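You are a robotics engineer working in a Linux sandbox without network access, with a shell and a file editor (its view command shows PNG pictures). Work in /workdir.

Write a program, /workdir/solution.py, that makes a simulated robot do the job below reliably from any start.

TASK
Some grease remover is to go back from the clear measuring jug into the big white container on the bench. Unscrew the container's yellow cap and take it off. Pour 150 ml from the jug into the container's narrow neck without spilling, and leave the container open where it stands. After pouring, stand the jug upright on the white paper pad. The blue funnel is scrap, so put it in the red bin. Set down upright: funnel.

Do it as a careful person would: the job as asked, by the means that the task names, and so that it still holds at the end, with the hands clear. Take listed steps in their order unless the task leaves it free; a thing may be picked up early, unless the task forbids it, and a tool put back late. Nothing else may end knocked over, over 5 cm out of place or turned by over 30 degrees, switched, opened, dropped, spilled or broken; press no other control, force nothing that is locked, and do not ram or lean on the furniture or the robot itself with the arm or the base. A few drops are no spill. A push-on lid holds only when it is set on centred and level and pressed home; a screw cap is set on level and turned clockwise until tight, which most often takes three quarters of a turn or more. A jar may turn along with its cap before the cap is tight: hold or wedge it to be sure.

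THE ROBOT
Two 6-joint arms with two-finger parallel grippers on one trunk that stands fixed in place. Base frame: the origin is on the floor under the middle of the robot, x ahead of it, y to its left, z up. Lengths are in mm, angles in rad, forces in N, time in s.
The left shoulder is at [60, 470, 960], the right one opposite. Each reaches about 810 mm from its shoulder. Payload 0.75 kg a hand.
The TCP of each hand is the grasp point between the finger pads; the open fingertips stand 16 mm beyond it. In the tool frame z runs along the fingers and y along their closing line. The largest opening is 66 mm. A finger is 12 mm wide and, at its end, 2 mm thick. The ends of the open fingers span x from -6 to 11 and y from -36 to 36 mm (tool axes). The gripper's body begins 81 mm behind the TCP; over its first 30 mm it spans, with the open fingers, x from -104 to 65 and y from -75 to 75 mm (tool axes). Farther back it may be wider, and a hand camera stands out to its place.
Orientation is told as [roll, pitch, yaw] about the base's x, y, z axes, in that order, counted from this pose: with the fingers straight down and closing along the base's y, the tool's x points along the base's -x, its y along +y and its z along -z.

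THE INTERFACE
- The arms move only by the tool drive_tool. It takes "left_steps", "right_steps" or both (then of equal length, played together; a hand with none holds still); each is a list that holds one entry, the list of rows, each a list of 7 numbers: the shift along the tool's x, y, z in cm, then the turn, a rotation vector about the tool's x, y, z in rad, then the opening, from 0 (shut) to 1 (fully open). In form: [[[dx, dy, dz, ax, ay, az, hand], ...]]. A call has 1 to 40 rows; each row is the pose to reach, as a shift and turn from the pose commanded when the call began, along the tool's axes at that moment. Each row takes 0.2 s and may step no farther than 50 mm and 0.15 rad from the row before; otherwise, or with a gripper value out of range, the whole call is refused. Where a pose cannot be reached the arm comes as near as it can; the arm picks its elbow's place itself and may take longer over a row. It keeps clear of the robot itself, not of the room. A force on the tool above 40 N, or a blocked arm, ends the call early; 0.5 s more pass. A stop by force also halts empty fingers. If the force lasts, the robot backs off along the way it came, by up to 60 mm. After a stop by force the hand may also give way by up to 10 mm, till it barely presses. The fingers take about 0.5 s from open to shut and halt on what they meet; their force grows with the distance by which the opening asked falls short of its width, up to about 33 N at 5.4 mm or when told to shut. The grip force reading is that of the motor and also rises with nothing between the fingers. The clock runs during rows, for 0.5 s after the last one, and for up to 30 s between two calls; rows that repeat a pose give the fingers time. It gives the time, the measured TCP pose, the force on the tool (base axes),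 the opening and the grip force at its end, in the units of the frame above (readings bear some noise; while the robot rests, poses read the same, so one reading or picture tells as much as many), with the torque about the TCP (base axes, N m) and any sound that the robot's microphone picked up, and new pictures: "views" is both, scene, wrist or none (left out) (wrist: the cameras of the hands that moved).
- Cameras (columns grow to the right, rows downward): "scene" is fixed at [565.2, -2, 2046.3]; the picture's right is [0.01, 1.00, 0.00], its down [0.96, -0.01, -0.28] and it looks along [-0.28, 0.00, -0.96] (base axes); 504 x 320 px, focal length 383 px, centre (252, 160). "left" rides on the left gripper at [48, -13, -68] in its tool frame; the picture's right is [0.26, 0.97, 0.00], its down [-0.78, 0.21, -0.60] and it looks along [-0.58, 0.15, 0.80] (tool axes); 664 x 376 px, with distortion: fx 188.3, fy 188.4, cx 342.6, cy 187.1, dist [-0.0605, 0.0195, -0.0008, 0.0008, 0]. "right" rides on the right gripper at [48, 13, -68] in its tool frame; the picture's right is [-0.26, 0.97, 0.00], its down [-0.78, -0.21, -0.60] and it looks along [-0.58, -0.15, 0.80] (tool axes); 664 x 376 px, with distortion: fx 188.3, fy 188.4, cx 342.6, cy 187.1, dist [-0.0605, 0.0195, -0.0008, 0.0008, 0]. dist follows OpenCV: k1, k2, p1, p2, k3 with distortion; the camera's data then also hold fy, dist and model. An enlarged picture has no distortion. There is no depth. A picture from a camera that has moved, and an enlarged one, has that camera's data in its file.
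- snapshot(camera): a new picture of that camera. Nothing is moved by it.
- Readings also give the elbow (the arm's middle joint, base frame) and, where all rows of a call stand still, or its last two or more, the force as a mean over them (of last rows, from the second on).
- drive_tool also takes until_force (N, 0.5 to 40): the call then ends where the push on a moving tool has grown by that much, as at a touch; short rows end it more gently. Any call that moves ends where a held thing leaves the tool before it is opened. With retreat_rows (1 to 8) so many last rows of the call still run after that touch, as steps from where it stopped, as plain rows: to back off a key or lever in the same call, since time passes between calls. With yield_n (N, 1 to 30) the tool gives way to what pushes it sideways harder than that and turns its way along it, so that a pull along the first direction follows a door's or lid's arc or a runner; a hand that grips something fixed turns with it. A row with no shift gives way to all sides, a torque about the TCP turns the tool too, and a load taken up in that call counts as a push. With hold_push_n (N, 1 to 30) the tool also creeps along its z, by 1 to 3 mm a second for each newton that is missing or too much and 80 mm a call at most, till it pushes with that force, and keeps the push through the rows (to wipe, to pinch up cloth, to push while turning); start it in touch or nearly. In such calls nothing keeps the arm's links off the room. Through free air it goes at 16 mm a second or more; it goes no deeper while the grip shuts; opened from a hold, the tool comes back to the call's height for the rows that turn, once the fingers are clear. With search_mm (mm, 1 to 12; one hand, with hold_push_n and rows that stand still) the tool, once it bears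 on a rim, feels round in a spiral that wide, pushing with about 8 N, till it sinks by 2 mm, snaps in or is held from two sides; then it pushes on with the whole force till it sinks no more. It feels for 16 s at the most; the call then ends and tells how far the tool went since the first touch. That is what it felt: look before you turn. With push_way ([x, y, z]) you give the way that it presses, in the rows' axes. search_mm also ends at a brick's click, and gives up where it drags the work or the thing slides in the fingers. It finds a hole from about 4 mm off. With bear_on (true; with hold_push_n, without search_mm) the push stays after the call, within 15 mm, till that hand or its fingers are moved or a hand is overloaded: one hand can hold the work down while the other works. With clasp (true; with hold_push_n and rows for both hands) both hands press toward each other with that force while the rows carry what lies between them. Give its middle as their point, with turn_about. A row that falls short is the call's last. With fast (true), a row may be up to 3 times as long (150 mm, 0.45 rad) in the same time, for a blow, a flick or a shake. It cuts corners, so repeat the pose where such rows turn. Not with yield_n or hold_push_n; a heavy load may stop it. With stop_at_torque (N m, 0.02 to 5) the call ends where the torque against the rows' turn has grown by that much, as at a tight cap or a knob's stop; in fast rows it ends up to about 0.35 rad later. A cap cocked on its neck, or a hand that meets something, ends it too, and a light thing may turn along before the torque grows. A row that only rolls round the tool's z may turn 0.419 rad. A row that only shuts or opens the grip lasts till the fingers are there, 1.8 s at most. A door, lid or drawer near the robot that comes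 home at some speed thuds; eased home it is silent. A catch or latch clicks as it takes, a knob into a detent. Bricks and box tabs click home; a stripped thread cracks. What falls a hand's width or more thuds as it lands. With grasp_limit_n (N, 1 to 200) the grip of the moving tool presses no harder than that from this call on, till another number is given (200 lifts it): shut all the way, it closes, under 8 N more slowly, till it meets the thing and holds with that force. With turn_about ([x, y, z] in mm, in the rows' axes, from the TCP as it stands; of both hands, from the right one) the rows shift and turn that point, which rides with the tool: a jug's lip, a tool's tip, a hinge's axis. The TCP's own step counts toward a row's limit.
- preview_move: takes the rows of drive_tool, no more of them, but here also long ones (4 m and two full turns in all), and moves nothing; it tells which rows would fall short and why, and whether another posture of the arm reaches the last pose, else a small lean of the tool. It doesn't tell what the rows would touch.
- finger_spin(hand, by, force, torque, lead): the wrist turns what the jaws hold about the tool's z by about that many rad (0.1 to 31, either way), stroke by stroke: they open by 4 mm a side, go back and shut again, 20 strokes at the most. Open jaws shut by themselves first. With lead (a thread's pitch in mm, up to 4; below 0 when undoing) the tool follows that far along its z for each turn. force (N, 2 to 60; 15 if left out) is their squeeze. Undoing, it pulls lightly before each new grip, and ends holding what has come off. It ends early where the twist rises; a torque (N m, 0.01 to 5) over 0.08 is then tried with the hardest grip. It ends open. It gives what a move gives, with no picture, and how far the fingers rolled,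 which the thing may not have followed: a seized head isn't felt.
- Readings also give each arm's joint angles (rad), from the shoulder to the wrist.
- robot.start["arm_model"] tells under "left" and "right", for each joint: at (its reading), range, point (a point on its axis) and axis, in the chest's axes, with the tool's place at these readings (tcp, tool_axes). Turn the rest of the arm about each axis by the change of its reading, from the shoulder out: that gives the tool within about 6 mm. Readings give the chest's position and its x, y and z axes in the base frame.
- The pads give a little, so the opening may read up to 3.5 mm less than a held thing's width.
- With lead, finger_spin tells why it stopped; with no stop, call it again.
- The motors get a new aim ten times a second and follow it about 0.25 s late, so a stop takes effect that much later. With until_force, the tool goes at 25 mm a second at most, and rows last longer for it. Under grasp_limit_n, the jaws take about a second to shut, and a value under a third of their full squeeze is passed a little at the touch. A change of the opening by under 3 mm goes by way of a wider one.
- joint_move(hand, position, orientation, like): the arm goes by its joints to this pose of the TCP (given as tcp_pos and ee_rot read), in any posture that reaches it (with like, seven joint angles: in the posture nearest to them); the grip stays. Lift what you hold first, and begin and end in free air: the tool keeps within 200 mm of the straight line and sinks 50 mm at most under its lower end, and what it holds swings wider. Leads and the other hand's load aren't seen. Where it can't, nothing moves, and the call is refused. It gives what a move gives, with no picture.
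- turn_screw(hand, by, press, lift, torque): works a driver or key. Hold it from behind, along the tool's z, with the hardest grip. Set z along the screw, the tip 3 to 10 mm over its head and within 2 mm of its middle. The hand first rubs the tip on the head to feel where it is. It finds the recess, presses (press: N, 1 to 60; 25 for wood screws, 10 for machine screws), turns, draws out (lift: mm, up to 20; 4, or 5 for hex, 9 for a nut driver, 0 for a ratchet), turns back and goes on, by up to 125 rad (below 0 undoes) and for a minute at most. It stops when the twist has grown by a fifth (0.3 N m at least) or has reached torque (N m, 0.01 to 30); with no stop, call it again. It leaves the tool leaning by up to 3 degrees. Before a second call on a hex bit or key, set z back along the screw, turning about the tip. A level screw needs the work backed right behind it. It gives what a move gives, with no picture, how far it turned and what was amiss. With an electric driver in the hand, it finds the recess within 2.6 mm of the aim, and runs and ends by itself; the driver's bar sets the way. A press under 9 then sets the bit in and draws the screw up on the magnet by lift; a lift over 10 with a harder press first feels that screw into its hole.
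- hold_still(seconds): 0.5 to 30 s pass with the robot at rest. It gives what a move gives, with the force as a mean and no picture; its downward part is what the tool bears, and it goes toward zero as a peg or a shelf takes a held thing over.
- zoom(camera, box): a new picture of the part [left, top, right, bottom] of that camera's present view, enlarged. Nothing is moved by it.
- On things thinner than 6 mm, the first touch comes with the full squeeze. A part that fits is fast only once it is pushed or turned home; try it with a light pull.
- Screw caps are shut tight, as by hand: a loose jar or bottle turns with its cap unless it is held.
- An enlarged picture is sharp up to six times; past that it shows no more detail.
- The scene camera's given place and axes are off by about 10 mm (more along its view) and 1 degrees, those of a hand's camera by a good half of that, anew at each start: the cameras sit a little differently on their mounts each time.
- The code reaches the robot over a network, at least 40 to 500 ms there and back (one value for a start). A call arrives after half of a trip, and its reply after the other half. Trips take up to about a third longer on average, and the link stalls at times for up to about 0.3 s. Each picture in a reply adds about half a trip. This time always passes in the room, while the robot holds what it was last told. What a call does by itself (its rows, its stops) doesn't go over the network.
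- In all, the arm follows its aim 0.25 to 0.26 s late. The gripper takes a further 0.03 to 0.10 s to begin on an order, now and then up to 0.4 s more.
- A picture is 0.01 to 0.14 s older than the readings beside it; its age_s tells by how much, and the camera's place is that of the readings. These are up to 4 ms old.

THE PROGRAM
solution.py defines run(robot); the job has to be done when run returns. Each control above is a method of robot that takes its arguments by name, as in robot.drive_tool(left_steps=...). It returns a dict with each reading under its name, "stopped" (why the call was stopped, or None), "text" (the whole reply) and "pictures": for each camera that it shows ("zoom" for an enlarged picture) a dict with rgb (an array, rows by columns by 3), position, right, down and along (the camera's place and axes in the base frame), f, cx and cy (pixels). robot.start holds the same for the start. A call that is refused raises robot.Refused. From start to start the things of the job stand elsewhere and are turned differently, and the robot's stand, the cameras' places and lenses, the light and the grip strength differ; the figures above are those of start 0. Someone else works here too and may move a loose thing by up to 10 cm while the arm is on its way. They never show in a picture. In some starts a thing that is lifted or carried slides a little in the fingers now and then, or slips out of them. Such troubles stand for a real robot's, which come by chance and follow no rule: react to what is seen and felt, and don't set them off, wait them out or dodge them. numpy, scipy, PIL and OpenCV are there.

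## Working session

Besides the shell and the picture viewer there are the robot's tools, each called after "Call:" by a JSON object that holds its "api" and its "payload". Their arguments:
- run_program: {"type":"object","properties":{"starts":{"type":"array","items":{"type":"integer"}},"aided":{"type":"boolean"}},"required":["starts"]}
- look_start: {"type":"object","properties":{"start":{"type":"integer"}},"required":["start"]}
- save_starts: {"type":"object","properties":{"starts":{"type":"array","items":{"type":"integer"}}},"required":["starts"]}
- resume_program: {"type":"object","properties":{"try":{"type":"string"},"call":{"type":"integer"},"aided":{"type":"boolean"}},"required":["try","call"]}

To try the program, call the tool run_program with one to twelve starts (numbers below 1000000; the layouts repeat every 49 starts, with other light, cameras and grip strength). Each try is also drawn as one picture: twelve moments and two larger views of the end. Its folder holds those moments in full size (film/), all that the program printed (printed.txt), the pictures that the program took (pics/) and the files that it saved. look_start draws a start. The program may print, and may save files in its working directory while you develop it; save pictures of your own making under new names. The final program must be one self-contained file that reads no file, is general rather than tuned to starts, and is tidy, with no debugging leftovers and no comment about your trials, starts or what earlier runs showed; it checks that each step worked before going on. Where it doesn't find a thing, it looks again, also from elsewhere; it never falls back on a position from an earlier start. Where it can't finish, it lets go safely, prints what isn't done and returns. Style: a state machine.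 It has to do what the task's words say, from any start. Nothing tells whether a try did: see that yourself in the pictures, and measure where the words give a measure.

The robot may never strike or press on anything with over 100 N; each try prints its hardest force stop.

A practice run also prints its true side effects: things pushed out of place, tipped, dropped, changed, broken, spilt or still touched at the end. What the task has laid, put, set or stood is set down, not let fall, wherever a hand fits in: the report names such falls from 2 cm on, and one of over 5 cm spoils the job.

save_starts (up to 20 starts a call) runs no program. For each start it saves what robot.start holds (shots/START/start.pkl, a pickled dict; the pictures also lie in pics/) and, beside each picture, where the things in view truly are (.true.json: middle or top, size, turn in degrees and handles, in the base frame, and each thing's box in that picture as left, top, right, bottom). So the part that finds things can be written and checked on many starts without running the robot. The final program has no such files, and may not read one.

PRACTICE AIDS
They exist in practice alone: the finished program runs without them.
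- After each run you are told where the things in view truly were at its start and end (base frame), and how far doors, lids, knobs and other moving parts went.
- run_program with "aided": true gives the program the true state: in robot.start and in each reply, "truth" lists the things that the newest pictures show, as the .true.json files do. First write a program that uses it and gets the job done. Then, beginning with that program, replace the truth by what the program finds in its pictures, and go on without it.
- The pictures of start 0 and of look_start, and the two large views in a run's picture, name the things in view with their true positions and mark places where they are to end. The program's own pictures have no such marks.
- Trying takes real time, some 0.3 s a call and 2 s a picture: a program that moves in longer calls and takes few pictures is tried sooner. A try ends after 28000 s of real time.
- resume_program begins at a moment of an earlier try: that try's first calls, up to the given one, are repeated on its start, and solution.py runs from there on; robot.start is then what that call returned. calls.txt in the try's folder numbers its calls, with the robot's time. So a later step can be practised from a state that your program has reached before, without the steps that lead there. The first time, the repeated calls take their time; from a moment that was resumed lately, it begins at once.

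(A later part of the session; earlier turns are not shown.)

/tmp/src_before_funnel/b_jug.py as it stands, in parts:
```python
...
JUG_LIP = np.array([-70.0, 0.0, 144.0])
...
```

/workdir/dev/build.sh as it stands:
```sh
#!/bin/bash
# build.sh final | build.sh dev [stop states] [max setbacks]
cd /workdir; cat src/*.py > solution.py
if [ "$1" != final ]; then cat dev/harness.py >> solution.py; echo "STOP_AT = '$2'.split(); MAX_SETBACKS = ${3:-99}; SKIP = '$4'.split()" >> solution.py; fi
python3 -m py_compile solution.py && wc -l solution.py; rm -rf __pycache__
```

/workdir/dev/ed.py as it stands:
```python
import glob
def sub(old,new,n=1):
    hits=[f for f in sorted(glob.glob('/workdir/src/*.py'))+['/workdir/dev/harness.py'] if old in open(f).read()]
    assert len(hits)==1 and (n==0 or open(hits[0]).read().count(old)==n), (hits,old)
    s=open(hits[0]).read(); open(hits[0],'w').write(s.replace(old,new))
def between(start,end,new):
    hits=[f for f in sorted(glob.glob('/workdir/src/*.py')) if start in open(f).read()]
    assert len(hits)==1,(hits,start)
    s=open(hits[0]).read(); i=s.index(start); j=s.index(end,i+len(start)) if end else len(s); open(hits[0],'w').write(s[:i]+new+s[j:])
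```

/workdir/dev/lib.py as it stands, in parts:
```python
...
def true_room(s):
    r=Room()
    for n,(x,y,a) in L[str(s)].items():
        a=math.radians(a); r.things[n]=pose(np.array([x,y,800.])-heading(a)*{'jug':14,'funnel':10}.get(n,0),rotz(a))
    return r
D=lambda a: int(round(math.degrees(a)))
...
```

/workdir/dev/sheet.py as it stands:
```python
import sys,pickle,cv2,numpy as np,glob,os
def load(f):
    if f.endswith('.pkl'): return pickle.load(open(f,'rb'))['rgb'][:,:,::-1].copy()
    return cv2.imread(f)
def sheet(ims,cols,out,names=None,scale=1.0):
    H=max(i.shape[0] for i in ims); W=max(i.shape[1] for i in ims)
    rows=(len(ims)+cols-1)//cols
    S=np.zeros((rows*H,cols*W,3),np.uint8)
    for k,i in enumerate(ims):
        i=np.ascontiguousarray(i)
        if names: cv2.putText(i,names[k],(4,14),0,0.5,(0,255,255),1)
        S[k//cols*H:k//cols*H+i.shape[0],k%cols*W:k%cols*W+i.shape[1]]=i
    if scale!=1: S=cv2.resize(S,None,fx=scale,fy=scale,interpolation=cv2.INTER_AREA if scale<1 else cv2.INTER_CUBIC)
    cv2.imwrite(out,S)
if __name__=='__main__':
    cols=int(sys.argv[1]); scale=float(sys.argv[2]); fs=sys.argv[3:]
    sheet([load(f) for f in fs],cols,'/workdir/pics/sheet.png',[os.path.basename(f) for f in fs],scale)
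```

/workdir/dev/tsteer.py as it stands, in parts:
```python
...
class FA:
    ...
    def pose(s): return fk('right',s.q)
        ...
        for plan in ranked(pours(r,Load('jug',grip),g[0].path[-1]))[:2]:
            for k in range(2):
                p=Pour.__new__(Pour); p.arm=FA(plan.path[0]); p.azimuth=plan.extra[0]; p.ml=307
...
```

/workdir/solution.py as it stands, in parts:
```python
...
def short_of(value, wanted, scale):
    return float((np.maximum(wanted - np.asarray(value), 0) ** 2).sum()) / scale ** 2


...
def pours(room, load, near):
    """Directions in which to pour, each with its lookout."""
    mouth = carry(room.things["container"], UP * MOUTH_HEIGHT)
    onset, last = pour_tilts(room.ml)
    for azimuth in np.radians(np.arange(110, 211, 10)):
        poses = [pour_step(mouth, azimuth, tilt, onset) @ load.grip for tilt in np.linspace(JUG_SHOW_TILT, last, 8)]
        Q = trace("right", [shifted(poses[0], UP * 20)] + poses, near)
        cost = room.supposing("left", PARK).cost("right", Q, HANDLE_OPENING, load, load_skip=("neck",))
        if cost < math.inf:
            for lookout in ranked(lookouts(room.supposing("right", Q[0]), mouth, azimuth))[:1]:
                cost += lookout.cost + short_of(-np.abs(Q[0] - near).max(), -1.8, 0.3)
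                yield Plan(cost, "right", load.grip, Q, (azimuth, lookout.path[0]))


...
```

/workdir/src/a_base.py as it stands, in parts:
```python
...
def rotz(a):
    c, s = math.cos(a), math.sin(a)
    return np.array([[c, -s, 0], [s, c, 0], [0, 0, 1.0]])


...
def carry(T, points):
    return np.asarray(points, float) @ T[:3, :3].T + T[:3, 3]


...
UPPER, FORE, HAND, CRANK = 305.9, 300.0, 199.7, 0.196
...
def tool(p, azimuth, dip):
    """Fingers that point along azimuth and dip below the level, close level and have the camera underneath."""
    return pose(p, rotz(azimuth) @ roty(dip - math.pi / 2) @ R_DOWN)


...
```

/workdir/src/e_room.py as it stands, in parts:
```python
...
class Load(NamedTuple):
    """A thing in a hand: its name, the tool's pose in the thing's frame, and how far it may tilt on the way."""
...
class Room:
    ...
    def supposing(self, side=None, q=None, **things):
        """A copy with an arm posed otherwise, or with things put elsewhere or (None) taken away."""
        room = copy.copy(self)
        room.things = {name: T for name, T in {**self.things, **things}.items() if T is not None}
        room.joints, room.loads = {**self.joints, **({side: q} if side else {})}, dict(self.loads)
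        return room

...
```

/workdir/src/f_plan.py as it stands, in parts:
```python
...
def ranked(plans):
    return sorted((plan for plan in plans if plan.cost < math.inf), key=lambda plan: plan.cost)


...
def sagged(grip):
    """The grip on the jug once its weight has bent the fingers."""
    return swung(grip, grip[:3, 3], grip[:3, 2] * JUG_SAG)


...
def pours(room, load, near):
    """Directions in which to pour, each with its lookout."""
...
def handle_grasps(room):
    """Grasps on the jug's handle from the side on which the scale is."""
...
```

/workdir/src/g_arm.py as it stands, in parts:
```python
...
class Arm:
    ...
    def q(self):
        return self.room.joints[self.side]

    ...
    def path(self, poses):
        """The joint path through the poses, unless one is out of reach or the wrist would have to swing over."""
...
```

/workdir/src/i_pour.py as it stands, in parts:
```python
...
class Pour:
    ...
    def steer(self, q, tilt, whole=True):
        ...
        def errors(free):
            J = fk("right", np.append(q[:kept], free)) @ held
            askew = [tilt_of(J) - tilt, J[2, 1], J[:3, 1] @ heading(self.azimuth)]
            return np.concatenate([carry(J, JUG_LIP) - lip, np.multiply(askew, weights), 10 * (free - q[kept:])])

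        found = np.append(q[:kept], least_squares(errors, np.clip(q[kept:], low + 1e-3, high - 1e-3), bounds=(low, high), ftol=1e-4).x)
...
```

```bash
cd /workdir; cat > /tmp/e.py <<'E'
exec(open('/workdir/dev/ed.py').read())
sub('''            return np.concatenate([carry(J, JUG_LIP) - lip, np.multiply(askew, weights), 10 * (free - q[kept:])])
''','''            wound = np.maximum(np.abs(free[[-3, -1]]) - 2.2, 0)
            return np.concatenate([carry(J, JUG_LIP) - lip, np.multiply(askew, weights), 10 * (free - q[kept:]), 5 * wound])
''')
E
cp src/i_pour.py /tmp/i_pour_before.py
sed -i 's/for k in range(2):/for k in range(5):/' dev/tsteer.py
python3 dev/tsteer.py "[30,26,34,35,38,33,41,3,5,0,11]"; python3 /tmp/e.py; echo; python3 dev/tsteer.py "[30,26,34,35,38,33,41,3,5,0,11]"
```

```text
30 lip 5.6 tilt 0.15 roll 4.8 head 15.7 swing 0.60 q4 -0.00 lim -0.08 back 0.3 3.2 cpu 0.005
26 lip 5.7 tilt 0.03 roll 5.0 head 9.7 swing 0.65 q4 -0.10 lim -0.75 back 0.4 3.0 cpu 0.004
34 lip 4.1 tilt 0.12 roll 6.8 head 11.4 swing 0.74 q4 -0.01 lim -0.08 back 0.4 4.2 cpu 0.004
35 lip 3.9 tilt 0.11 roll 4.8 head 10.6 swing 0.32 q4 -0.00 lim -0.65 back 0.5 3.3 cpu 0.004
38 lip 3.4 tilt 0.17 roll 5.0 head 17.6 swing 0.64 q4 -0.00 lim -0.08 back 0.3 3.4 cpu 0.005
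33 lip 4.1 tilt 0.14 roll 5.2 head 11.1 swing 0.50 q4 -0.00 lim -0.08 back 0.5 4.4 cpu 0.005
41 lip 4.3 tilt 0.02 roll 4.6 head 11.1 swing 0.43 q4 -0.00 lim -0.54 back 0.4 4.4 cpu 0.004
3 lip 5.1 tilt 0.06 roll 4.9 head 11.8 swing 0.50 q4 -0.01 lim -0.31 back 0.5 3.8 cpu 0.004
5 lip 4.4 tilt 0.11 roll 4.8 head 10.6 swing 0.55 q4 -0.00 lim -0.08 back 0.2 3.1 cpu 0.005
0 lip 4.2 tilt 0.02 roll 5.2 head 14.5 swing 0.31 q4 -0.00 lim -0.57 back 0.3 3.5 cpu 0.004
11 lip 4.8 tilt 0.03 roll 5.3 head 12.6 swing 0.37 q4 -0.16 lim -0.39 back 0.3 3.3 cpu 0.004

30 lip 4.5 tilt 0.14 roll 4.8 head 15.7 swing 0.59 q4 -0.00 lim -0.08 back 0.3 3.2 cpu 0.006
26 lip 5.7 tilt 0.03 roll 5.0 head 9.7 swing 0.65 q4 -0.10 lim -0.75 back 0.4 3.0 cpu 0.004
34 lip 4.1 tilt 0.12 roll 6.8 head 11.4 swing 0.72 q4 -0.01 lim -0.08 back 0.4 4.2 cpu 0.004
35 lip 3.9 tilt 0.11 roll 4.8 head 10.6 swing 0.32 q4 -0.00 lim -0.65 back 0.5 3.3 cpu 0.004
38 lip 9.3 tilt 0.17 roll 5.4 head 14.3 swing 0.63 q4 -0.00 lim -0.08 back 0.3 3.4 cpu 0.006
33 lip 4.1 tilt 0.14 roll 5.2 head 11.0 swing 0.50 q4 -0.00 lim -0.08 back 0.5 3.6 cpu 0.005
41 lip 4.3 tilt 0.02 roll 4.6 head 11.1 swing 0.43 q4 -0.00 lim -0.55 back 0.4 4.4 cpu 0.004
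3 lip 5.1 tilt 0.06 roll 4.9 head 11.8 swing 0.49 q4 -0.01 lim -0.33 back 0.5 3.8 cpu 0.004
5 lip 4.4 tilt 0.11 roll 4.8 head 10.6 swing 0.55 q4 -0.00 lim -0.08 back 0.2 3.1 cpu 0.005
0 lip 4.2 tilt 0.02 roll 5.2 head 14.5 swing 0.31 q4 -0.00 lim -0.59 back 0.3 3.5 cpu 0.005
11 lip 4.8 tilt 0.03 roll 5.3 head 12.6 swing 0.37 q4 -0.16 lim -0.43 back 0.3 3.3 cpu 0.005
```

```bash
cd /workdir; cp /tmp/i_pour_before.py src/i_pour.py; cat > dev/taz.py <<'E'
exec(open('/workdir/dev/lib.py').read())
for s in eval(sys.argv[1]):
    r=true_room(s); J=r.things.pop('jug')
    for dip in (10,18,26):
        grip=sagged(tool([98,6,92],math.pi/2,math.radians(dip)))
        g=ranked(handle_grasps(r.supposing(jug=pose(J[:3,3],rotz(-.6)))))
        if not g: continue
        print(s,dip,' | '.join('%d c%.1f w%.2f b%.2f'%(D(p.extra[0]),p.cost,np.abs(p.path[:,4]).min(),p.path[:,2].min()-CRANK) for p in ranked(pours(r,Load('jug',grip),g[0].path[-1]))[:5]))
E
python3 dev/taz.py "[30,26,34,35,38,33,41,3,5,0,11]"
```

```text
30 10 150 c4.9 w0.09 b1.16 | 140 c5.7 w0.01 b1.34 | 120 c7.9 w0.27 b1.38 | 130 c9.7 w0.03 b1.38 | 160 c14.6 w0.32 b0.85
30 18 130 c4.6 w0.14 b1.29 | 120 c7.6 w0.36 b1.26 | 160 c21.0 w0.20 b0.77
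30 26 140 c2.6 w0.36 b1.18 | 130 c4.1 w0.37 b1.17 | 120 c9.7 w0.53 b1.12
26 10 
26 18 140 c19.9 w0.29 b0.81 | 130 c22.2 w0.22 b0.90
26 26 130 c31.6 w0.46 b0.75
34 10 150 c28.2 w0.20 b0.69
34 18 140 c12.1 w0.26 b0.94 | 130 c13.8 w0.19 b1.00
34 26 130 c19.9 w0.42 b0.86 | 140 c20.1 w0.47 b0.80
35 10 150 c3.4 w0.09 b1.26 | 160 c7.3 w0.34 b0.99 | 120 c7.4 w0.24 b1.48 | 130 c8.6 w0.06 b1.48
35 18 130 c4.8 w0.11 b1.39 | 120 c6.9 w0.33 b1.37 | 160 c11.7 w0.19 b0.92
35 26 140 c1.6 w0.33 b1.29 | 130 c2.6 w0.34 b1.29 | 120 c7.0 w0.50 b1.24
38 10 150 c3.4 w0.11 b1.22 | 140 c7.4 w0.04 b1.42 | 120 c9.9 w0.22 b1.46 | 160 c9.9 w0.35 b0.93 | 130 c10.5 w0.07 b1.46
38 18 130 c5.6 w0.11 b1.37 | 120 c9.2 w0.31 b1.35 | 160 c14.9 w0.21 b0.86
38 26 140 c1.7 w0.34 b1.26 | 130 c3.2 w0.34 b1.26 | 120 c9.4 w0.49 b1.22
33 10 130 c2.9 w0.18 b1.40 | 120 c3.0 w0.48 b1.37 | 150 c4.3 w0.01 b1.35 | 160 c4.7 w0.16 b1.10 | 110 c6.8 w0.81 b1.30
33 18 130 c2.0 w0.28 b1.30 | 150 c2.3 w0.16 b1.26 | 120 c3.2 w0.56 b1.24 | 140 c3.6 w0.12 b1.31 | 110 c8.8 w0.88 b1.15
33 26 140 c1.5 w0.34 b1.20 | 150 c1.7 w0.36 b1.16 | 130 c2.8 w0.46 b1.17 | 120 c6.3 w0.69 b1.09 | 160 c10.8 w0.31 b0.92
41 10 130 c19.2 w0.29 b0.81 | 140 c21.1 w0.06 b0.81 | 150 c24.2 w0.18 b0.73 | 120 c24.7 w0.57 b0.75
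41 18 140 c30.5 w0.29 b0.65
41 26 
3 10 150 c5.2 w0.16 b1.10 | 160 c20.0 w0.40 b0.77
3 18 130 c6.4 w0.12 b1.32 | 160 c26.9 w0.25 b0.69
3 26 140 c3.7 w0.36 b1.16 | 130 c4.2 w0.34 b1.21
5 10 150 c16.4 w0.15 b0.85
5 18 140 c7.3 w0.23 b1.05 | 130 c8.8 w0.18 b1.07
5 26 140 c12.1 w0.44 b0.92 | 130 c13.1 w0.41 b0.94
0 10 120 c5.7 w0.35 b1.25 | 130 c6.4 w0.07 b1.26 | 140 c9.0 w0.02 b1.23 | 160 c23.2 w0.27 b0.73
0 18 140 c4.4 w0.18 b1.15 | 130 c4.9 w0.20 b1.15 | 120 c7.8 w0.44 b1.11
0 26 140 c6.2 w0.39 b1.04 | 130 c8.0 w0.42 b1.02 | 120 c13.9 w0.59 b0.95 | 150 c14.4 w0.39 b0.86
11 10 130 c5.9 w0.17 b1.12 | 120 c6.8 w0.45 b1.10 | 140 c9.5 w0.02 b1.10 | 110 c22.6 w0.76 b1.02
11 18 140 c7.9 w0.19 b1.01 | 130 c9.0 w0.29 b1.00 | 150 c12.4 w0.26 b0.90 | 120 c12.9 w0.54 b0.94 | 110 c33.0 w0.82 b0.83
11 26 140 c13.6 w0.42 b0.87 | 130 c17.7 w0.49 b0.83 | 150 c21.1 w0.46 b0.76 | 120 c26.2 w0.68 b0.73
```

```bash
cd /workdir; cat > /tmp/e.py <<'E'
exec(open('/workdir/dev/ed.py').read())
sub('''                cost += lookout.cost + short_of(-np.abs(Q[0] - near).max(), -1.8, 0.3)
''','''                cost += lookout.cost + short_of(-np.abs(Q[0] - near).max(), -1.8, 0.3) + short_of(np.abs(Q[:, 4]).min(), 0.25, 0.1)
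''')
E
python3 /tmp/e.py; python3 dev/tsteer.py "[30,26,34,35,38,33,41,3,5,0,11]"; dev/build.sh final; awk 'length>137' solution.py; python3 -m pyflakes solution.py 2>/dev/null; grep -c NoWay solution.py; cp solution.py dev/final_v3.py; diff dev/final_v2.py dev/final_v3.py
```

```text
30 lip 3.9 tilt 0.15 roll 4.9 head 12.8 swing 0.45 q4 -0.00 lim -0.08 back 0.3 3.2 cpu 0.005
26 lip 5.7 tilt 0.03 roll 5.0 head 9.7 swing 0.65 q4 -0.10 lim -0.75 back 0.4 3.0 cpu 0.004
34 lip 4.1 tilt 0.12 roll 6.8 head 11.4 swing 0.74 q4 -0.01 lim -0.08 back 0.4 4.2 cpu 0.004
35 lip 3.9 tilt 0.11 roll 4.8 head 10.6 swing 0.32 q4 -0.00 lim -0.65 back 0.5 3.3 cpu 0.004
38 lip 3.4 tilt 0.07 roll 5.0 head 9.7 swing 0.35 q4 -0.01 lim -0.60 back 0.3 3.4 cpu 0.004
33 lip 4.1 tilt 0.14 roll 5.3 head 11.1 swing 0.50 q4 -0.00 lim -0.08 back 0.5 4.4 cpu 0.005
41 lip 3.7 tilt 0.01 roll 4.6 head 11.1 swing 0.24 q4 -0.19 lim -0.56 back 0.4 4.4 cpu 0.004
3 lip 5.1 tilt 0.06 roll 4.9 head 11.8 swing 0.50 q4 -0.01 lim -0.31 back 0.5 3.8 cpu 0.004
5 lip 4.4 tilt 0.11 roll 4.8 head 10.6 swing 0.55 q4 -0.00 lim -0.08 back 0.2 3.1 cpu 0.005
0 lip 4.2 tilt 0.02 roll 5.2 head 14.5 swing 0.31 q4 -0.00 lim -0.57 back 0.3 3.5 cpu 0.004
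11 lip 4.8 tilt 0.03 roll 5.3 head 12.6 swing 0.37 q4 -0.16 lim -0.39 back 0.3 3.3 cpu 0.004
1954 solution.py
3
15c15
< from scipy.optimize import brentq
---
> from scipy.optimize import brentq, least_squares
1017c1017
<                 cost += lookout.cost + short_of(-np.abs(Q[0] - near).max(), -1.8, 0.3)
---
>                 cost += lookout.cost + short_of(-np.abs(Q[0] - near).max(), -1.8, 0.3) + short_of(np.abs(Q[:, 4]).min(), 0.25, 0.1)
1219c1219
<         raise NoWay(f"the {self.side} arm can't reach that far")
---
>         raise Setback(f"the {self.side} arm can't reach that far")
1340c1340,1341
<         solids += [carry(T, SHAPES[thing].points) for thing, T in self.room.poses().items() if thing in HIDDEN_BY.get(name, ())]
---
>         others = self.room.things if name == "pad" else self.room.poses()  # the pad shows through a jug that hovers over it
>         solids += [carry(T, SHAPES[thing].points) for thing, T in others.items() if thing in HIDDEN_BY.get(name, ())]
1468a1470,1486
>     def steer(self, q, tilt, whole=True):
>         """Joint angles near q for that tilt, reached with the whole arm or the wrist alone; and the jug's pose there.
> 
>         The jug's roll and heading give a little where a wrist that is almost straight would have to swing round.
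>         """
>         kept, weights = (0, [500, 150, 80]) if whole else (3, [500, 0, 0])
>         lip, held = carry(self.aim(tilt), JUG_LIP), inverse(self.grip)
>         low, high = np.maximum(Q_LO + 0.08, [-9, -9, CRANK + 0.3, -9, -9, -9])[kept:], Q_HI[kept:] - 0.08
> 
>         def errors(free):
>             J = fk("right", np.append(q[:kept], free)) @ held
>             askew = [tilt_of(J) - tilt, J[2, 1], J[:3, 1] @ heading(self.azimuth)]
>             return np.concatenate([carry(J, JUG_LIP) - lip, np.multiply(askew, weights), 10 * (free - q[kept:])])
> 
>         found = np.append(q[:kept], least_squares(errors, np.clip(q[kept:], low + 1e-3, high - 1e-3), bounds=(low, high), ftol=1e-4).x)
>         return found, fk("right", found) @ held
> 
1471,1473c1489,1492
<         now = tilt_of(self.jug)
<         steps = np.linspace(now, tilt, math.ceil(abs(tilt - now) / 0.12) + 1)[1:] if tilt != now else [tilt]
<         self.arm.move(*(self.aim(step) @ self.grip for step in steps), pace=GENTLE)
---
>         now, path = tilt_of(self.jug), [self.arm.q]
>         for step in np.linspace(now, tilt, int(abs(tilt - now) / 0.12) + 2)[1:]:
>             path.append(self.steer(path[-1], step)[0])
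>         self.arm.follow(path[1:], GENTLE)
1476,1486c1495,1500
<         """Tilts about the lip with the wrist alone, which moves finely; with the whole arm where that is needed and possible."""
<         J, T = self.jug, self.arm.pose
<         wrist = backed(T, HAND)[:3, 3]
<         lever = carry(J, JUG_LIP) - wrist
<         rates = np.vstack([np.cross(np.eye(3), lever).T, 500 * unit(np.cross(UP, J[:3, 2]))])
<         vector = np.linalg.lstsq(rates, [*self.miss(), 500 * (tilt - tilt_of(J))], rcond=None)[0]
<         if abs(self.miss() @ unit(lever)) > 4 or abs(swung(J, wrist, vector)[2, 1]) > 0.08:
<             with contextlib.suppress(NoWay):
<                 self.tilt_to(tilt)
<                 return
<         self.arm.move(swung(T, wrist, vector), pace=GENTLE)
---
>         """Tilts about the lip with the wrist alone, which moves finely; with the whole arm if that won't do."""
>         q, J = self.steer(self.arm.q, tilt, whole=False)
>         if np.linalg.norm(carry(J, JUG_LIP) - carry(self.aim(tilt), JUG_LIP)) > 4 or abs(J[2, 1]) > 0.08:
>             self.tilt_to(tilt)
>         else:
>             self.arm.follow([q], GENTLE)
1552c1566
< UNSCREWED, THREAD_RISE = 5.1, 0.6
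---
> UNSCREWED, THREAD_RISE, CAP_PULL = 5.1, 0.6, 18.0
1671c1685,1686
<         if score < 0.85 * LOOKS[under].good or apart(seen_place, place) > 15 or twist(seen_place, place) > 0.12:
---
>         enough = np.interp(self.failures[self.task], [0, 3], [0.85, 0.4])  # each setback was followed by a clear look at it
>         if score < enough * LOOKS[under].good or apart(seen_place, place) > 15 or twist(seen_place, place) > 0.12:
1777a1793,1794
>             if self.link.readings[arm.side + "_ft_force"][2] < -CAP_PULL:
>                 break
```

Call:
{"api": "run_program", "payload": {"starts": [177,166,222,286,181,133,136,131,98,103,152,158]}}

```text
start 177: the program ran to its end; ended at 471 s after 269 calls; force stops 0; side effects: none; picture: runs/049_start177/film.png
truly, at the start (base frame, mm): grease remover container middle [356.0, 23.0, 941.0], turned 124.0 degrees; measuring jug middle [354.0, -272.0, 872.0], turned -179.0 degrees; inspection pad middle [537.0, -317.0, 804.0], turned -11.0 degrees; funnel middle [449.0, 344.0, 862.0], turned -108.0 degrees; reject bin top [555.0, 42.0, 804.0], turned 0.0 degrees; steel ring middle [657.0, 490.0, 893.0], turned -20.0 degrees
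truly, at the end (base frame, mm): grease remover container middle [357.0, 21.0, 941.0], turned 123.0 degrees; measuring jug middle [534.0, -335.0, 881.0], turned -92.0 degrees; inspection pad middle [537.0, -317.0, 804.0], turned -11.0 degrees; funnel middle [558.0, 64.0, 866.0], turned -106.0 degrees; reject bin top [555.0, 42.0, 804.0], turned 0.0 degrees
truly, parts that move: height gauge lever turns from 0 (shut) to 60 (open) degrees: -0 at the start, -0 to -0 on the way, -0 at the end; tool drawer slides from 0 (shut) to 360 (open) mm: 0 at the start, 0 to 0 on the way, 0 at the end; gauge platen slides from 0 (shut) to 55 (open) mm: -0 at the start, -0 to -0 on the way, -0 at the end; air valve turns from 0 (shut) to 90 (open) degrees: 0 at the start, 0 to 0 on the way, 0 at the end; mastering button slides from 0 (shut) to 4 (open) mm: -0 at the start, -0 to -0 on the way, -0 at the end; reset button slides from 0 (shut) to 4 (open) mm: -0 at the start, -0 to -0 on the way, -0 at the end; gauge start button slides from 0 (shut) to 4 (open) mm: -0 at the start, -0 to -0 on the way, -0 at the end; belt speed dial turns from 0 (shut) to 120 (open) degrees: 60 at the start, 60 to 60 on the way, 60 at the end
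Setback: the funnel is not where it was
Poured 142 ml

start 166: the program ran to its end; ended at 433 s after 257 calls; force stops 0; side effects: none; picture: runs/049_start166/film.png
truly, at the start (base frame, mm): grease remover container middle [307.0, 52.0, 941.0], turned -10.0 degrees; measuring jug middle [326.0, -275.0, 872.0], turned -94.0 degrees; inspection pad middle [526.0, -158.0, 804.0], turned -168.0 degrees; funnel middle [393.0, 319.0, 862.0], turned -36.0 degrees; reject bin top [505.0, 42.0, 804.0], turned 0.0 degrees; steel ring middle [607.0, 490.0, 893.0], turned -20.0 degrees; air valve middle [592.0, -450.0, 860.0], turned to 0.0 degrees (shut 0.0, open 90.0); lid middle [307.0, 52.0, 1075.0], turned -10.0 degrees
truly, at the end (base frame, mm): grease remover container middle [309.0, 51.0, 941.0], turned -7.0 degrees; measuring jug middle [530.0, -166.0, 881.0], turned -71.0 degrees; inspection pad middle [526.0, -158.0, 804.0], turned -168.0 degrees; funnel middle [505.0, 50.0, 866.0], turned -45.0 degrees; reject bin top [505.0, 42.0, 804.0], turned 0.0 degrees
truly, parts that move: air valve turns from 0 (shut) to 90 (open) degrees: 0 at the start, 0 to 0 on the way, 0 at the end; height gauge lever turns from 0 (shut) to 60 (open) degrees: -0 at the start, -0 to -0 on the way, -0 at the end; gauge platen slides from 0 (shut) to 55 (open) mm: -0 at the start, -0 to -0 on the way, -0 at the end; tool drawer slides from 0 (shut) to 360 (open) mm: 0 at the start, 0 to 0 on the way, 0 at the end; gauge start button slides from 0 (shut) to 4 (open) mm: -0 at the start, -0 to -0 on the way, -0 at the end; height gauge zero button slides from 0 (shut) to 4 (open) mm: -0 at the start, -0 to -0 on the way, -0 at the end; mastering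 button slides from 0 (shut) to 4 (open) mm: -0 at the start, -0 to -0 on the way, -0 at the end; belt speed dial turns from 0 (shut) to 120 (open) degrees: 60 at the start, 60 to 60 on the way, 60 at the end
Poured 152 ml

start 222: the program ran to its end; ended at 461 s after 277 calls; force stops 0; side effects: none; picture: runs/049_start222/film.png
truly, at the start (base frame, mm): grease remover container middle [437.0, 59.0, 941.0], turned 92.0 degrees; measuring jug middle [447.0, -224.0, 872.0], turned -50.0 degrees; inspection pad middle [652.0, -237.0, 804.0], turned -89.0 degrees; funnel middle [517.0, 264.0, 862.0], turned -18.0 degrees; reject bin top [605.0, 34.0, 804.0], turned 0.0 degrees; lid middle [437.0, 59.0, 1075.0], turned 92.0 degrees
truly, at the end (base frame, mm): grease remover container middle [440.0, 56.0, 941.0], turned 92.0 degrees; measuring jug middle [650.0, -255.0, 881.0], turned -104.0 degrees; inspection pad middle [652.0, -237.0, 804.0], turned -89.0 degrees; funnel middle [605.0, 59.0, 866.0], turned -87.0 degrees; reject bin top [605.0, 34.0, 804.0], turned 0.0 degrees
truly, parts that move: height gauge lever turns from 0 (shut) to 60 (open) degrees: -0 at the start, -0 to -0 on the way, -0 at the end; gauge platen slides from 0 (shut) to 55 (open) mm: -0 at the start, -0 to -0 on the way, -0 at the end; height gauge zero button slides from 0 (shut) to 4 (open) mm: -0 at the start, -0 to -0 on the way, -0 at the end; tool drawer slides from 0 (shut) to 360 (open) mm: 0 at the start, 0 to 0 on the way, 0 at the end; air valve turns from 0 (shut) to 90 (open) degrees: 0 at the start, 0 to 0 on the way, 0 at the end; emergency stop button slides from 0 (shut) to 8 (open) mm: 0 at the start, 0 to 0 on the way, 0 at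 the end; belt speed dial turns from 0 (shut) to 120 (open) degrees: 60 at the start, 60 to 60 on the way, 60 at the end; reset button slides from 0 (shut) to 4 (open) mm: -0 at the start, -0 to -0 on the way, -0 at the end
Poured 153 ml

start 286: the program ran to its end; ended at 436 s after 261 calls; force stops 0; side effects: none; picture: runs/049_start286/film.png
truly, at the start (base frame, mm): grease remover container middle [325.0, 160.0, 941.0], turned 76.0 degrees; measuring jug middle [312.0, -156.0, 872.0], turned -130.0 degrees; inspection pad middle [504.0, -193.0, 804.0], turned -67.0 degrees; funnel middle [545.0, 272.0, 862.0], turned -96.0 degrees; reject bin top [505.0, 29.0, 804.0], turned 0.0 degrees; lid middle [325.0, 160.0, 1075.0], turned 76.0 degrees; steel ring middle [607.0, 540.0, 893.0], turned -20.0 degrees; air valve middle [592.0, -400.0, 860.0], turned to 0.0 degrees (shut 0.0, open 90.0)
truly, at the end (base frame, mm): grease remover container middle [331.0, 158.0, 941.0], turned 81.0 degrees; measuring jug middle [515.0, -209.0, 881.0], turned -69.0 degrees; inspection pad middle [504.0, -193.0, 804.0], turned -67.0 degrees; funnel middle [500.0, 39.0, 866.0], turned -121.0 degrees
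truly, parts that move: air valve turns from 0 (shut) to 90 (open) degrees: 0 at the start, 0 to 0 on the way, 0 at the end; height gauge lever turns from 0 (shut) to 60 (open) degrees: -0 at the start, -0 to -0 on the way, -0 at the end; gauge platen slides from 0 (shut) to 55 (open) mm: -0 at the start, -0 to -0 on the way, -0 at the end; tool drawer slides from 0 (shut) to 360 (open) mm: 0 at the start, 0 to 0 on the way, 0 at the end; main switch turns from 0 (shut) to 90 (open) degrees: 90 at the start, 90 to 90 on the way, 90 at the end
Poured 153 ml

start 181: the program ran to its end; ended at 408 s after 258 calls; force stops 0; side effects: none; picture: runs/049_start181/film.png
truly, at the start (base frame, mm): grease remover container middle [421.0, 50.0, 941.0], turned 90.0 degrees; measuring jug middle [403.0, -217.0, 872.0], turned 13.0 degrees; inspection pad middle [570.0, -388.0, 804.0], turned -13.0 degrees; funnel middle [516.0, 277.0, 862.0], turned -109.0 degrees; reject bin top [576.0, 10.0, 804.0], turned 0.0 degrees; lid middle [421.0, 50.0, 1075.0], turned 90.0 degrees
truly, at the end (base frame, mm): grease remover container middle [424.0, 47.0, 941.0], turned 90.0 degrees; measuring jug middle [570.0, -405.0, 881.0], turned -97.0 degrees; inspection pad middle [570.0, -388.0, 804.0], turned -13.0 degrees; funnel middle [569.0, 34.0, 866.0], turned -122.0 degrees; reject bin top [576.0, 10.0, 804.0], turned 0.0 degrees
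truly, parts that move: height gauge lever turns from 0 (shut) to 60 (open) degrees: -0 at the start, -0 to -0 on the way, -0 at the end; gauge platen slides from 0 (shut) to 55 (open) mm: -0 at the start, -0 to -0 on the way, -0 at the end; tool drawer slides from 0 (shut) to 360 (open) mm: 0 at the start, 0 to 0 on the way, 0 at the end; air valve turns from 0 (shut) to 90 (open) degrees: 0 at the start, 0 to 0 on the way, 0 at the end; emergency stop button slides from 0 (shut) to 8 (open) mm: 0 at the start, 0 to 0 on the way, 0 at the end; belt speed dial turns from 0 (shut) to 120 (open) degrees: 60 at the start, 60 to 60 on the way, 60 at the end; reset button slides from 0 (shut) to 4 (open) mm: -0 at the start, -0 to -0 on the way, -0 at the end; gauge start button slides from 0 (shut) to 4 (open) mm: -0 at the start, -0 to -0 on the way, -0 at the end
Poured 147 ml

start 133: the program ran to its end; ended at 432 s after 259 calls; force stops 0; side effects: none; picture: runs/049_start133/film.png
truly, at the start (base frame, mm): grease remover container middle [345.0, 0.0, 941.0], turned 90.0 degrees; measuring jug middle [342.0, -300.0, 872.0], turned 103.0 degrees; inspection pad middle [526.0, -280.0, 804.0], turned -78.0 degrees; funnel middle [364.0, 195.0, 862.0], turned -81.0 degrees; reject bin top [500.0, -40.0, 804.0], turned 0.0 degrees; steel ring middle [657.0, 440.0, 893.0], turned -20.0 degrees
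truly, at the end (base frame, mm): grease remover container middle [346.0, -3.0, 941.0], turned 90.0 degrees; measuring jug middle [536.0, -296.0, 881.0], turned -73.0 degrees; inspection pad middle [526.0, -280.0, 804.0], turned -78.0 degrees; funnel middle [505.0, -15.0, 866.0], turned -65.0 degrees; reject bin top [500.0, -40.0, 804.0], turned 0.0 degrees
truly, parts that move: height gauge lever turns from 0 (shut) to 60 (open) degrees: -0 at the start, -0 to -0 on the way, -0 at the end; gauge platen slides from 0 (shut) to 55 (open) mm: -0 at the start, -0 to -0 on the way, -0 at the end; height gauge zero button slides from 0 (shut) to 4 (open) mm: -0 at the start, -0 to -0 on the way, -0 at the end; tool drawer slides from 0 (shut) to 360 (open) mm: 0 at the start, 0 to 0 on the way, 0 at the end; air valve turns from 0 (shut) to 90 (open) degrees: 0 at the start, 0 to 0 on the way, 0 at the end; emergency stop button slides from 0 (shut) to 8 (open) mm: 0 at the start, 0 to 0 on the way, 0 at the end; belt speed dial turns from 0 (shut) to 120 (open) degrees: 60 at the start, 60 to 60 on the way, 60 at the end; reset button slides from 0 (shut) to 4 (open) mm: -0 at the start, -0 to -0 on the way, -0 at the end
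Poured 154 ml

start 136: the program ran to its end; ended at 402 s after 270 calls; force stops 0; side effects: none; picture: runs/049_start136/film.png
truly, at the start (base frame, mm): grease remover container middle [355.0, 0.0, 941.0], turned 90.0 degrees; measuring jug middle [387.0, -315.0, 872.0], turned -9.0 degrees; inspection pad middle [518.0, -489.0, 804.0], turned 113.0 degrees; funnel middle [327.0, 195.0, 862.0], turned 90.0 degrees; reject bin top [510.0, -40.0, 804.0], turned 0.0 degrees; steel ring middle [657.0, 440.0, 893.0], turned -20.0 degrees
truly, at the end (base frame, mm): grease remover container middle [359.0, -2.0, 941.0], turned 90.0 degrees; measuring jug middle [524.0, -503.0, 881.0], turned -95.0 degrees; inspection pad middle [518.0, -489.0, 804.0], turned 113.0 degrees; funnel middle [502.0, -2.0, 866.0], turned 134.0 degrees; reject bin top [510.0, -40.0, 804.0], turned 0.0 degrees
truly, parts that move: height gauge lever turns from 0 (shut) to 60 (open) degrees: -0 at the start, -0 to -0 on the way, -0 at the end; gauge platen slides from 0 (shut) to 55 (open) mm: -0 at the start, -0 to -0 on the way, -0 at the end; height gauge zero button slides from 0 (shut) to 4 (open) mm: -0 at the start, -0 to -0 on the way, -0 at the end; tool drawer slides from 0 (shut) to 360 (open) mm: 0 at the start, 0 to 0 on the way, 0 at the end; air valve turns from 0 (shut) to 90 (open) degrees: 0 at the start, 0 to 0 on the way, 0 at the end; emergency stop button slides from 0 (shut) to 8 (open) mm: 0 at the start, 0 to 0 on the way, 0 at the end; belt speed dial turns from 0 (shut) to 120 (open) degrees: 60 at the start, 60 to 60 on the way, 60 at the end; reset button slides from 0 (shut) to 4 (open) mm: -0 at the start, -0 to -0 on the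 way, -0 at the end
Poured 149 ml

start 131: the program ran to its end; ended at 910 s after 466 calls; force stops 0; side effects: none; picture: runs/049_start131/film.png
truly, at the start (base frame, mm): grease remover container middle [292.0, 50.0, 941.0], turned 90.0 degrees; measuring jug middle [273.0, -168.0, 872.0], turned 88.0 degrees; inspection pad middle [475.0, -217.0, 804.0], turned -22.0 degrees; funnel middle [407.0, 297.0, 862.0], turned 93.0 degrees; reject bin top [447.0, 10.0, 804.0], turned 0.0 degrees; steel ring middle [607.0, 490.0, 893.0], turned -20.0 degrees; air valve middle [592.0, -450.0, 860.0], turned to 0.0 degrees (shut 0.0, open 90.0); lid middle [292.0, 50.0, 1075.0], turned 90.0 degrees
truly, at the end (base frame, mm): grease remover container middle [302.0, 50.0, 941.0], turned 96.0 degrees; measuring jug middle [473.0, -215.0, 881.0], turned -62.0 degrees; inspection pad middle [476.0, -216.0, 804.0], turned -22.0 degrees; funnel middle [451.0, 35.0, 866.0], turned 50.0 degrees
truly, parts that move: air valve turns from 0 (shut) to 90 (open) degrees: 0 at the start, 0 to 0 on the way, 0 at the end; height gauge lever turns from 0 (shut) to 60 (open) degrees: -0 at the start, -0 to -0 on the way, -0 at the end; gauge platen slides from 0 (shut) to 55 (open) mm: -0 at the start, -0 to -0 on the way, -0 at the end; tool drawer slides from 0 (shut) to 360 (open) mm: 0 at the start, 0 to 0 on the way, 0 at the end; height gauge zero button slides from 0 (shut) to 4 (open) mm: -0 at the start, -0 to -0 on the way, -0 at the end; reset button slides from 0 (shut) to 4 (open) mm: -0 at the start, -0 to -0 on the way, -0 at the end; mastering button slides from 0 (shut) to 4 (open) mm: -0 at the start, -0 to -0 on the way, -0 at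 the end; emergency stop button slides from 0 (shut) to 8 (open) mm: 0 at the start, 0 to 0 on the way, 0 at the end
Setback: the jug does not show in the hand
Poured 157 ml

start 98: the program ran to its end; ended at 472 s after 242 calls; force stops 0; side effects: none; picture: runs/049_start98/film.png
truly, at the start (base frame, mm): grease remover container middle [353.0, 58.0, 941.0], turned -164.0 degrees; measuring jug middle [339.0, -191.0, 872.0], turned -72.0 degrees; inspection pad middle [527.0, -143.0, 804.0], turned -30.0 degrees; funnel middle [514.0, 403.0, 862.0], turned 168.0 degrees; reject bin top [555.0, 90.0, 804.0], turned 0.0 degrees; lid middle [353.0, 58.0, 1075.0], turned -165.0 degrees
truly, at the end (base frame, mm): grease remover container middle [354.0, 61.0, 941.0], turned -163.0 degrees; measuring jug middle [536.0, -160.0, 881.0], turned -67.0 degrees; inspection pad middle [527.0, -143.0, 804.0], turned -30.0 degrees; funnel middle [547.0, 116.0, 866.0], turned 125.0 degrees
truly, parts that move: tool drawer slides from 0 (shut) to 360 (open) mm: 0 at the start, 0 to 0 on the way, 0 at the end; height gauge lever turns from 0 (shut) to 60 (open) degrees: -0 at the start, -0 to -0 on the way, -0 at the end; gauge platen slides from 0 (shut) to 55 (open) mm: -0 at the start, -0 to -0 on the way, -0 at the end; air valve turns from 0 (shut) to 90 (open) degrees: 0 at the start, 0 to 0 on the way, 0 at the end; height gauge zero button slides from 0 (shut) to 4 (open) mm: -0 at the start, -0 to -0 on the way, -0 at the end; mastering button slides from 0 (shut) to 4 (open) mm: -0 at the start, -0 to -0 on the way, -0 at the end; gauge start button slides from 0 (shut) to 4 (open) mm: -0 at the start, -0 to -0 on the way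, -0 at the end; belt speed dial turns from 0 (shut) to 120 (open) degrees: 60 at the start, 60 to 60 on the way, 60 at the end
Poured 154 ml

start 103: the program ran to its end; ended at 480 s after 317 calls; force stops 0; side effects: none; picture: runs/049_start103/film.png
truly, at the start (base frame, mm): grease remover container middle [398.0, 50.0, 941.0], turned 90.0 degrees; measuring jug middle [391.0, -175.0, 872.0], turned -84.0 degrees; inspection pad middle [481.0, -392.0, 804.0], turned 17.0 degrees; funnel middle [531.0, 273.0, 862.0], turned -30.0 degrees; reject bin top [553.0, 10.0, 804.0], turned 0.0 degrees; lid middle [398.0, 50.0, 1075.0], turned 90.0 degrees
truly, at the end (base frame, mm): grease remover container middle [397.0, 46.0, 941.0], turned 90.0 degrees; measuring jug middle [485.0, -400.0, 881.0], turned -90.0 degrees; inspection pad middle [481.0, -392.0, 804.0], turned 17.0 degrees; funnel middle [560.0, 37.0, 866.0], turned -64.0 degrees; reject bin top [553.0, 10.0, 804.0], turned 0.0 degrees
truly, parts that move: height gauge lever turns from 0 (shut) to 60 (open) degrees: -0 at the start, -0 to -0 on the way, -0 at the end; gauge platen slides from 0 (shut) to 55 (open) mm: -0 at the start, -0 to -0 on the way, -0 at the end; tool drawer slides from 0 (shut) to 360 (open) mm: 0 at the start, 0 to 0 on the way, 0 at the end; air valve turns from 0 (shut) to 90 (open) degrees: 0 at the start, 0 to 0 on the way, 0 at the end; reset button slides from 0 (shut) to 4 (open) mm: -0 at the start, -0 to -0 on the way, -0 at the end; belt speed dial turns from 0 (shut) to 120 (open) degrees: 60 at the start, 60 to 60 on the way, 60 at the end; gauge start button slides from 0 (shut) to 4 (open) mm: -0 at the start, -0 to -0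 on the way, -0 at the end; mastering button slides from 0 (shut) to 4 (open) mm: -0 at the start, -0 to -0 on the way, -0 at the end
Poured 156 ml

start 152: the program ran to its end; ended at 524 s after 307 calls; force stops 0; side effects: none; picture: runs/049_start152/film.png
truly, at the start (base frame, mm): grease remover container middle [398.0, 50.0, 941.0], turned 90.0 degrees; measuring jug middle [391.0, -175.0, 872.0], turned -84.0 degrees; inspection pad middle [481.0, -392.0, 804.0], turned 17.0 degrees; funnel middle [531.0, 273.0, 862.0], turned -30.0 degrees; reject bin top [553.0, 10.0, 804.0], turned 0.0 degrees; lid middle [398.0, 50.0, 1075.0], turned 90.0 degrees
truly, at the end (base frame, mm): grease remover container middle [399.0, 46.0, 941.0], turned 89.0 degrees; measuring jug middle [486.0, -394.0, 881.0], turned -88.0 degrees; inspection pad middle [481.0, -392.0, 804.0], turned 17.0 degrees; funnel middle [556.0, 34.0, 866.0], turned -65.0 degrees; reject bin top [553.0, 10.0, 804.0], turned 0.0 degrees
truly, parts that move: height gauge lever turns from 0 (shut) to 60 (open) degrees: -0 at the start, -0 to -0 on the way, -0 at the end; gauge platen slides from 0 (shut) to 55 (open) mm: -0 at the start, -0 to -0 on the way, -0 at the end; height gauge zero button slides from 0 (shut) to 4 (open) mm: -0 at the start, -0 to -0 on the way, -0 at the end; tool drawer slides from 0 (shut) to 360 (open) mm: 0 at the start, 0 to 0 on the way, 0 at the end; air valve turns from 0 (shut) to 90 (open) degrees: 0 at the start, 0 to 0 on the way, 0 at the end; gauge start button slides from 0 (shut) to 4 (open) mm: -0 at the start, -0 to -0 on the way, -0 at the end; emergency stop button slides from 0 (shut) to 8 (open) mm: 0 at the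 start, 0 to 0 on the way, 0 at the end
Poured 154 ml

start 158: the program ran to its end; ended at 429 s after 269 calls; force stops 0; side effects: none; picture: runs/049_start158/film.png
truly, at the start (base frame, mm): grease remover container middle [339.0, 97.0, 941.0], turned 84.0 degrees; measuring jug middle [363.0, -242.0, 872.0], turned -48.0 degrees; inspection pad middle [568.0, -171.0, 804.0], turned 158.0 degrees; funnel middle [445.0, 302.0, 862.0], turned -99.0 degrees; reject bin top [555.0, 40.0, 804.0], turned 0.0 degrees; lid middle [339.0, 97.0, 1075.0], turned 84.0 degrees; steel ring middle [657.0, 490.0, 893.0], turned -20.0 degrees
truly, at the end (base frame, mm): grease remover container middle [343.0, 95.0, 941.0], turned 81.0 degrees; measuring jug middle [574.0, -175.0, 881.0], turned -126.0 degrees; inspection pad middle [569.0, -170.0, 804.0], turned 158.0 degrees; funnel middle [562.0, 68.0, 866.0], turned -59.0 degrees; reject bin top [555.0, 40.0, 804.0], turned 0.0 degrees
truly, parts that move: height gauge lever turns from 0 (shut) to 60 (open) degrees: -0 at the start, -0 to -0 on the way, -0 at the end; gauge platen slides from 0 (shut) to 55 (open) mm: -0 at the start, -0 to -0 on the way, -0 at the end; height gauge zero button slides from 0 (shut) to 4 (open) mm: -0 at the start, -0 to -0 on the way, -0 at the end; tool drawer slides from 0 (shut) to 360 (open) mm: 0 at the start, 0 to 0 on the way, 0 at the end; air valve turns from 0 (shut) to 90 (open) degrees: 0 at the start, 0 to 0 on the way, 0 at the end; emergency stop button slides from 0 (shut) to 8 (open) mm: 0 at the start, 0 to 0 on the way, 0 at the end; belt speed dial turns from 0 (shut) to 120 (open) degrees: 60 at the start, 60 to 60 on the way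, 60 at the end; reset button slides from 0 (shut) to 4 (open) mm: -0 at the start, -0 to -0 on the way, -0 at the end
Poured 147 ml
```

```bash
cd /workdir; cmp solution.py dev/final_v3.py && echo same; ls -d runs/049*; cat dev/ends.py; python3 dev/ends.py 049; ls runs/049_start131; cat runs/049_start131/printed.txt; ls runs/049_start131/film
```

```text
same
runs/049_start103
runs/049_start131
runs/049_start133
runs/049_start136
runs/049_start152
runs/049_start158
runs/049_start166
runs/049_start177
runs/049_start181
runs/049_start222
runs/049_start286
runs/049_start98
import sys,glob,cv2,numpy as np
ims=[]
for d in sorted(glob.glob('/workdir/runs/'+sys.argv[1]+'_start*'),key=lambda s:int(s.split('start')[-1])):
    im=cv2.imread(d+'/film.png'); im=im[600:1000,0:470].copy()
    cv2.putText(im,d.split('start')[-1],(5,28),0,1,(0,0,255),2); ims.append(im)
while len(ims)%4: ims.append(np.zeros_like(ims[0]))
cv2.imwrite('/workdir/pics/ends.png',np.vstack([np.hstack(ims[i:i+4]) for i in range(0,len(ims),4)]))
calls.txt
film
film.png
pics
printed.txt
solution.py
Setback: the jug does not show in the hand
Poured 157 ml
00_0s.png
01_41s.png
02_86s.png
03_113s.png
04_169s.png
05_236s.png
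06_337s.png
07_469s.png
08_636s.png
09_689s.png
10_807s.png
11_910s.png
```

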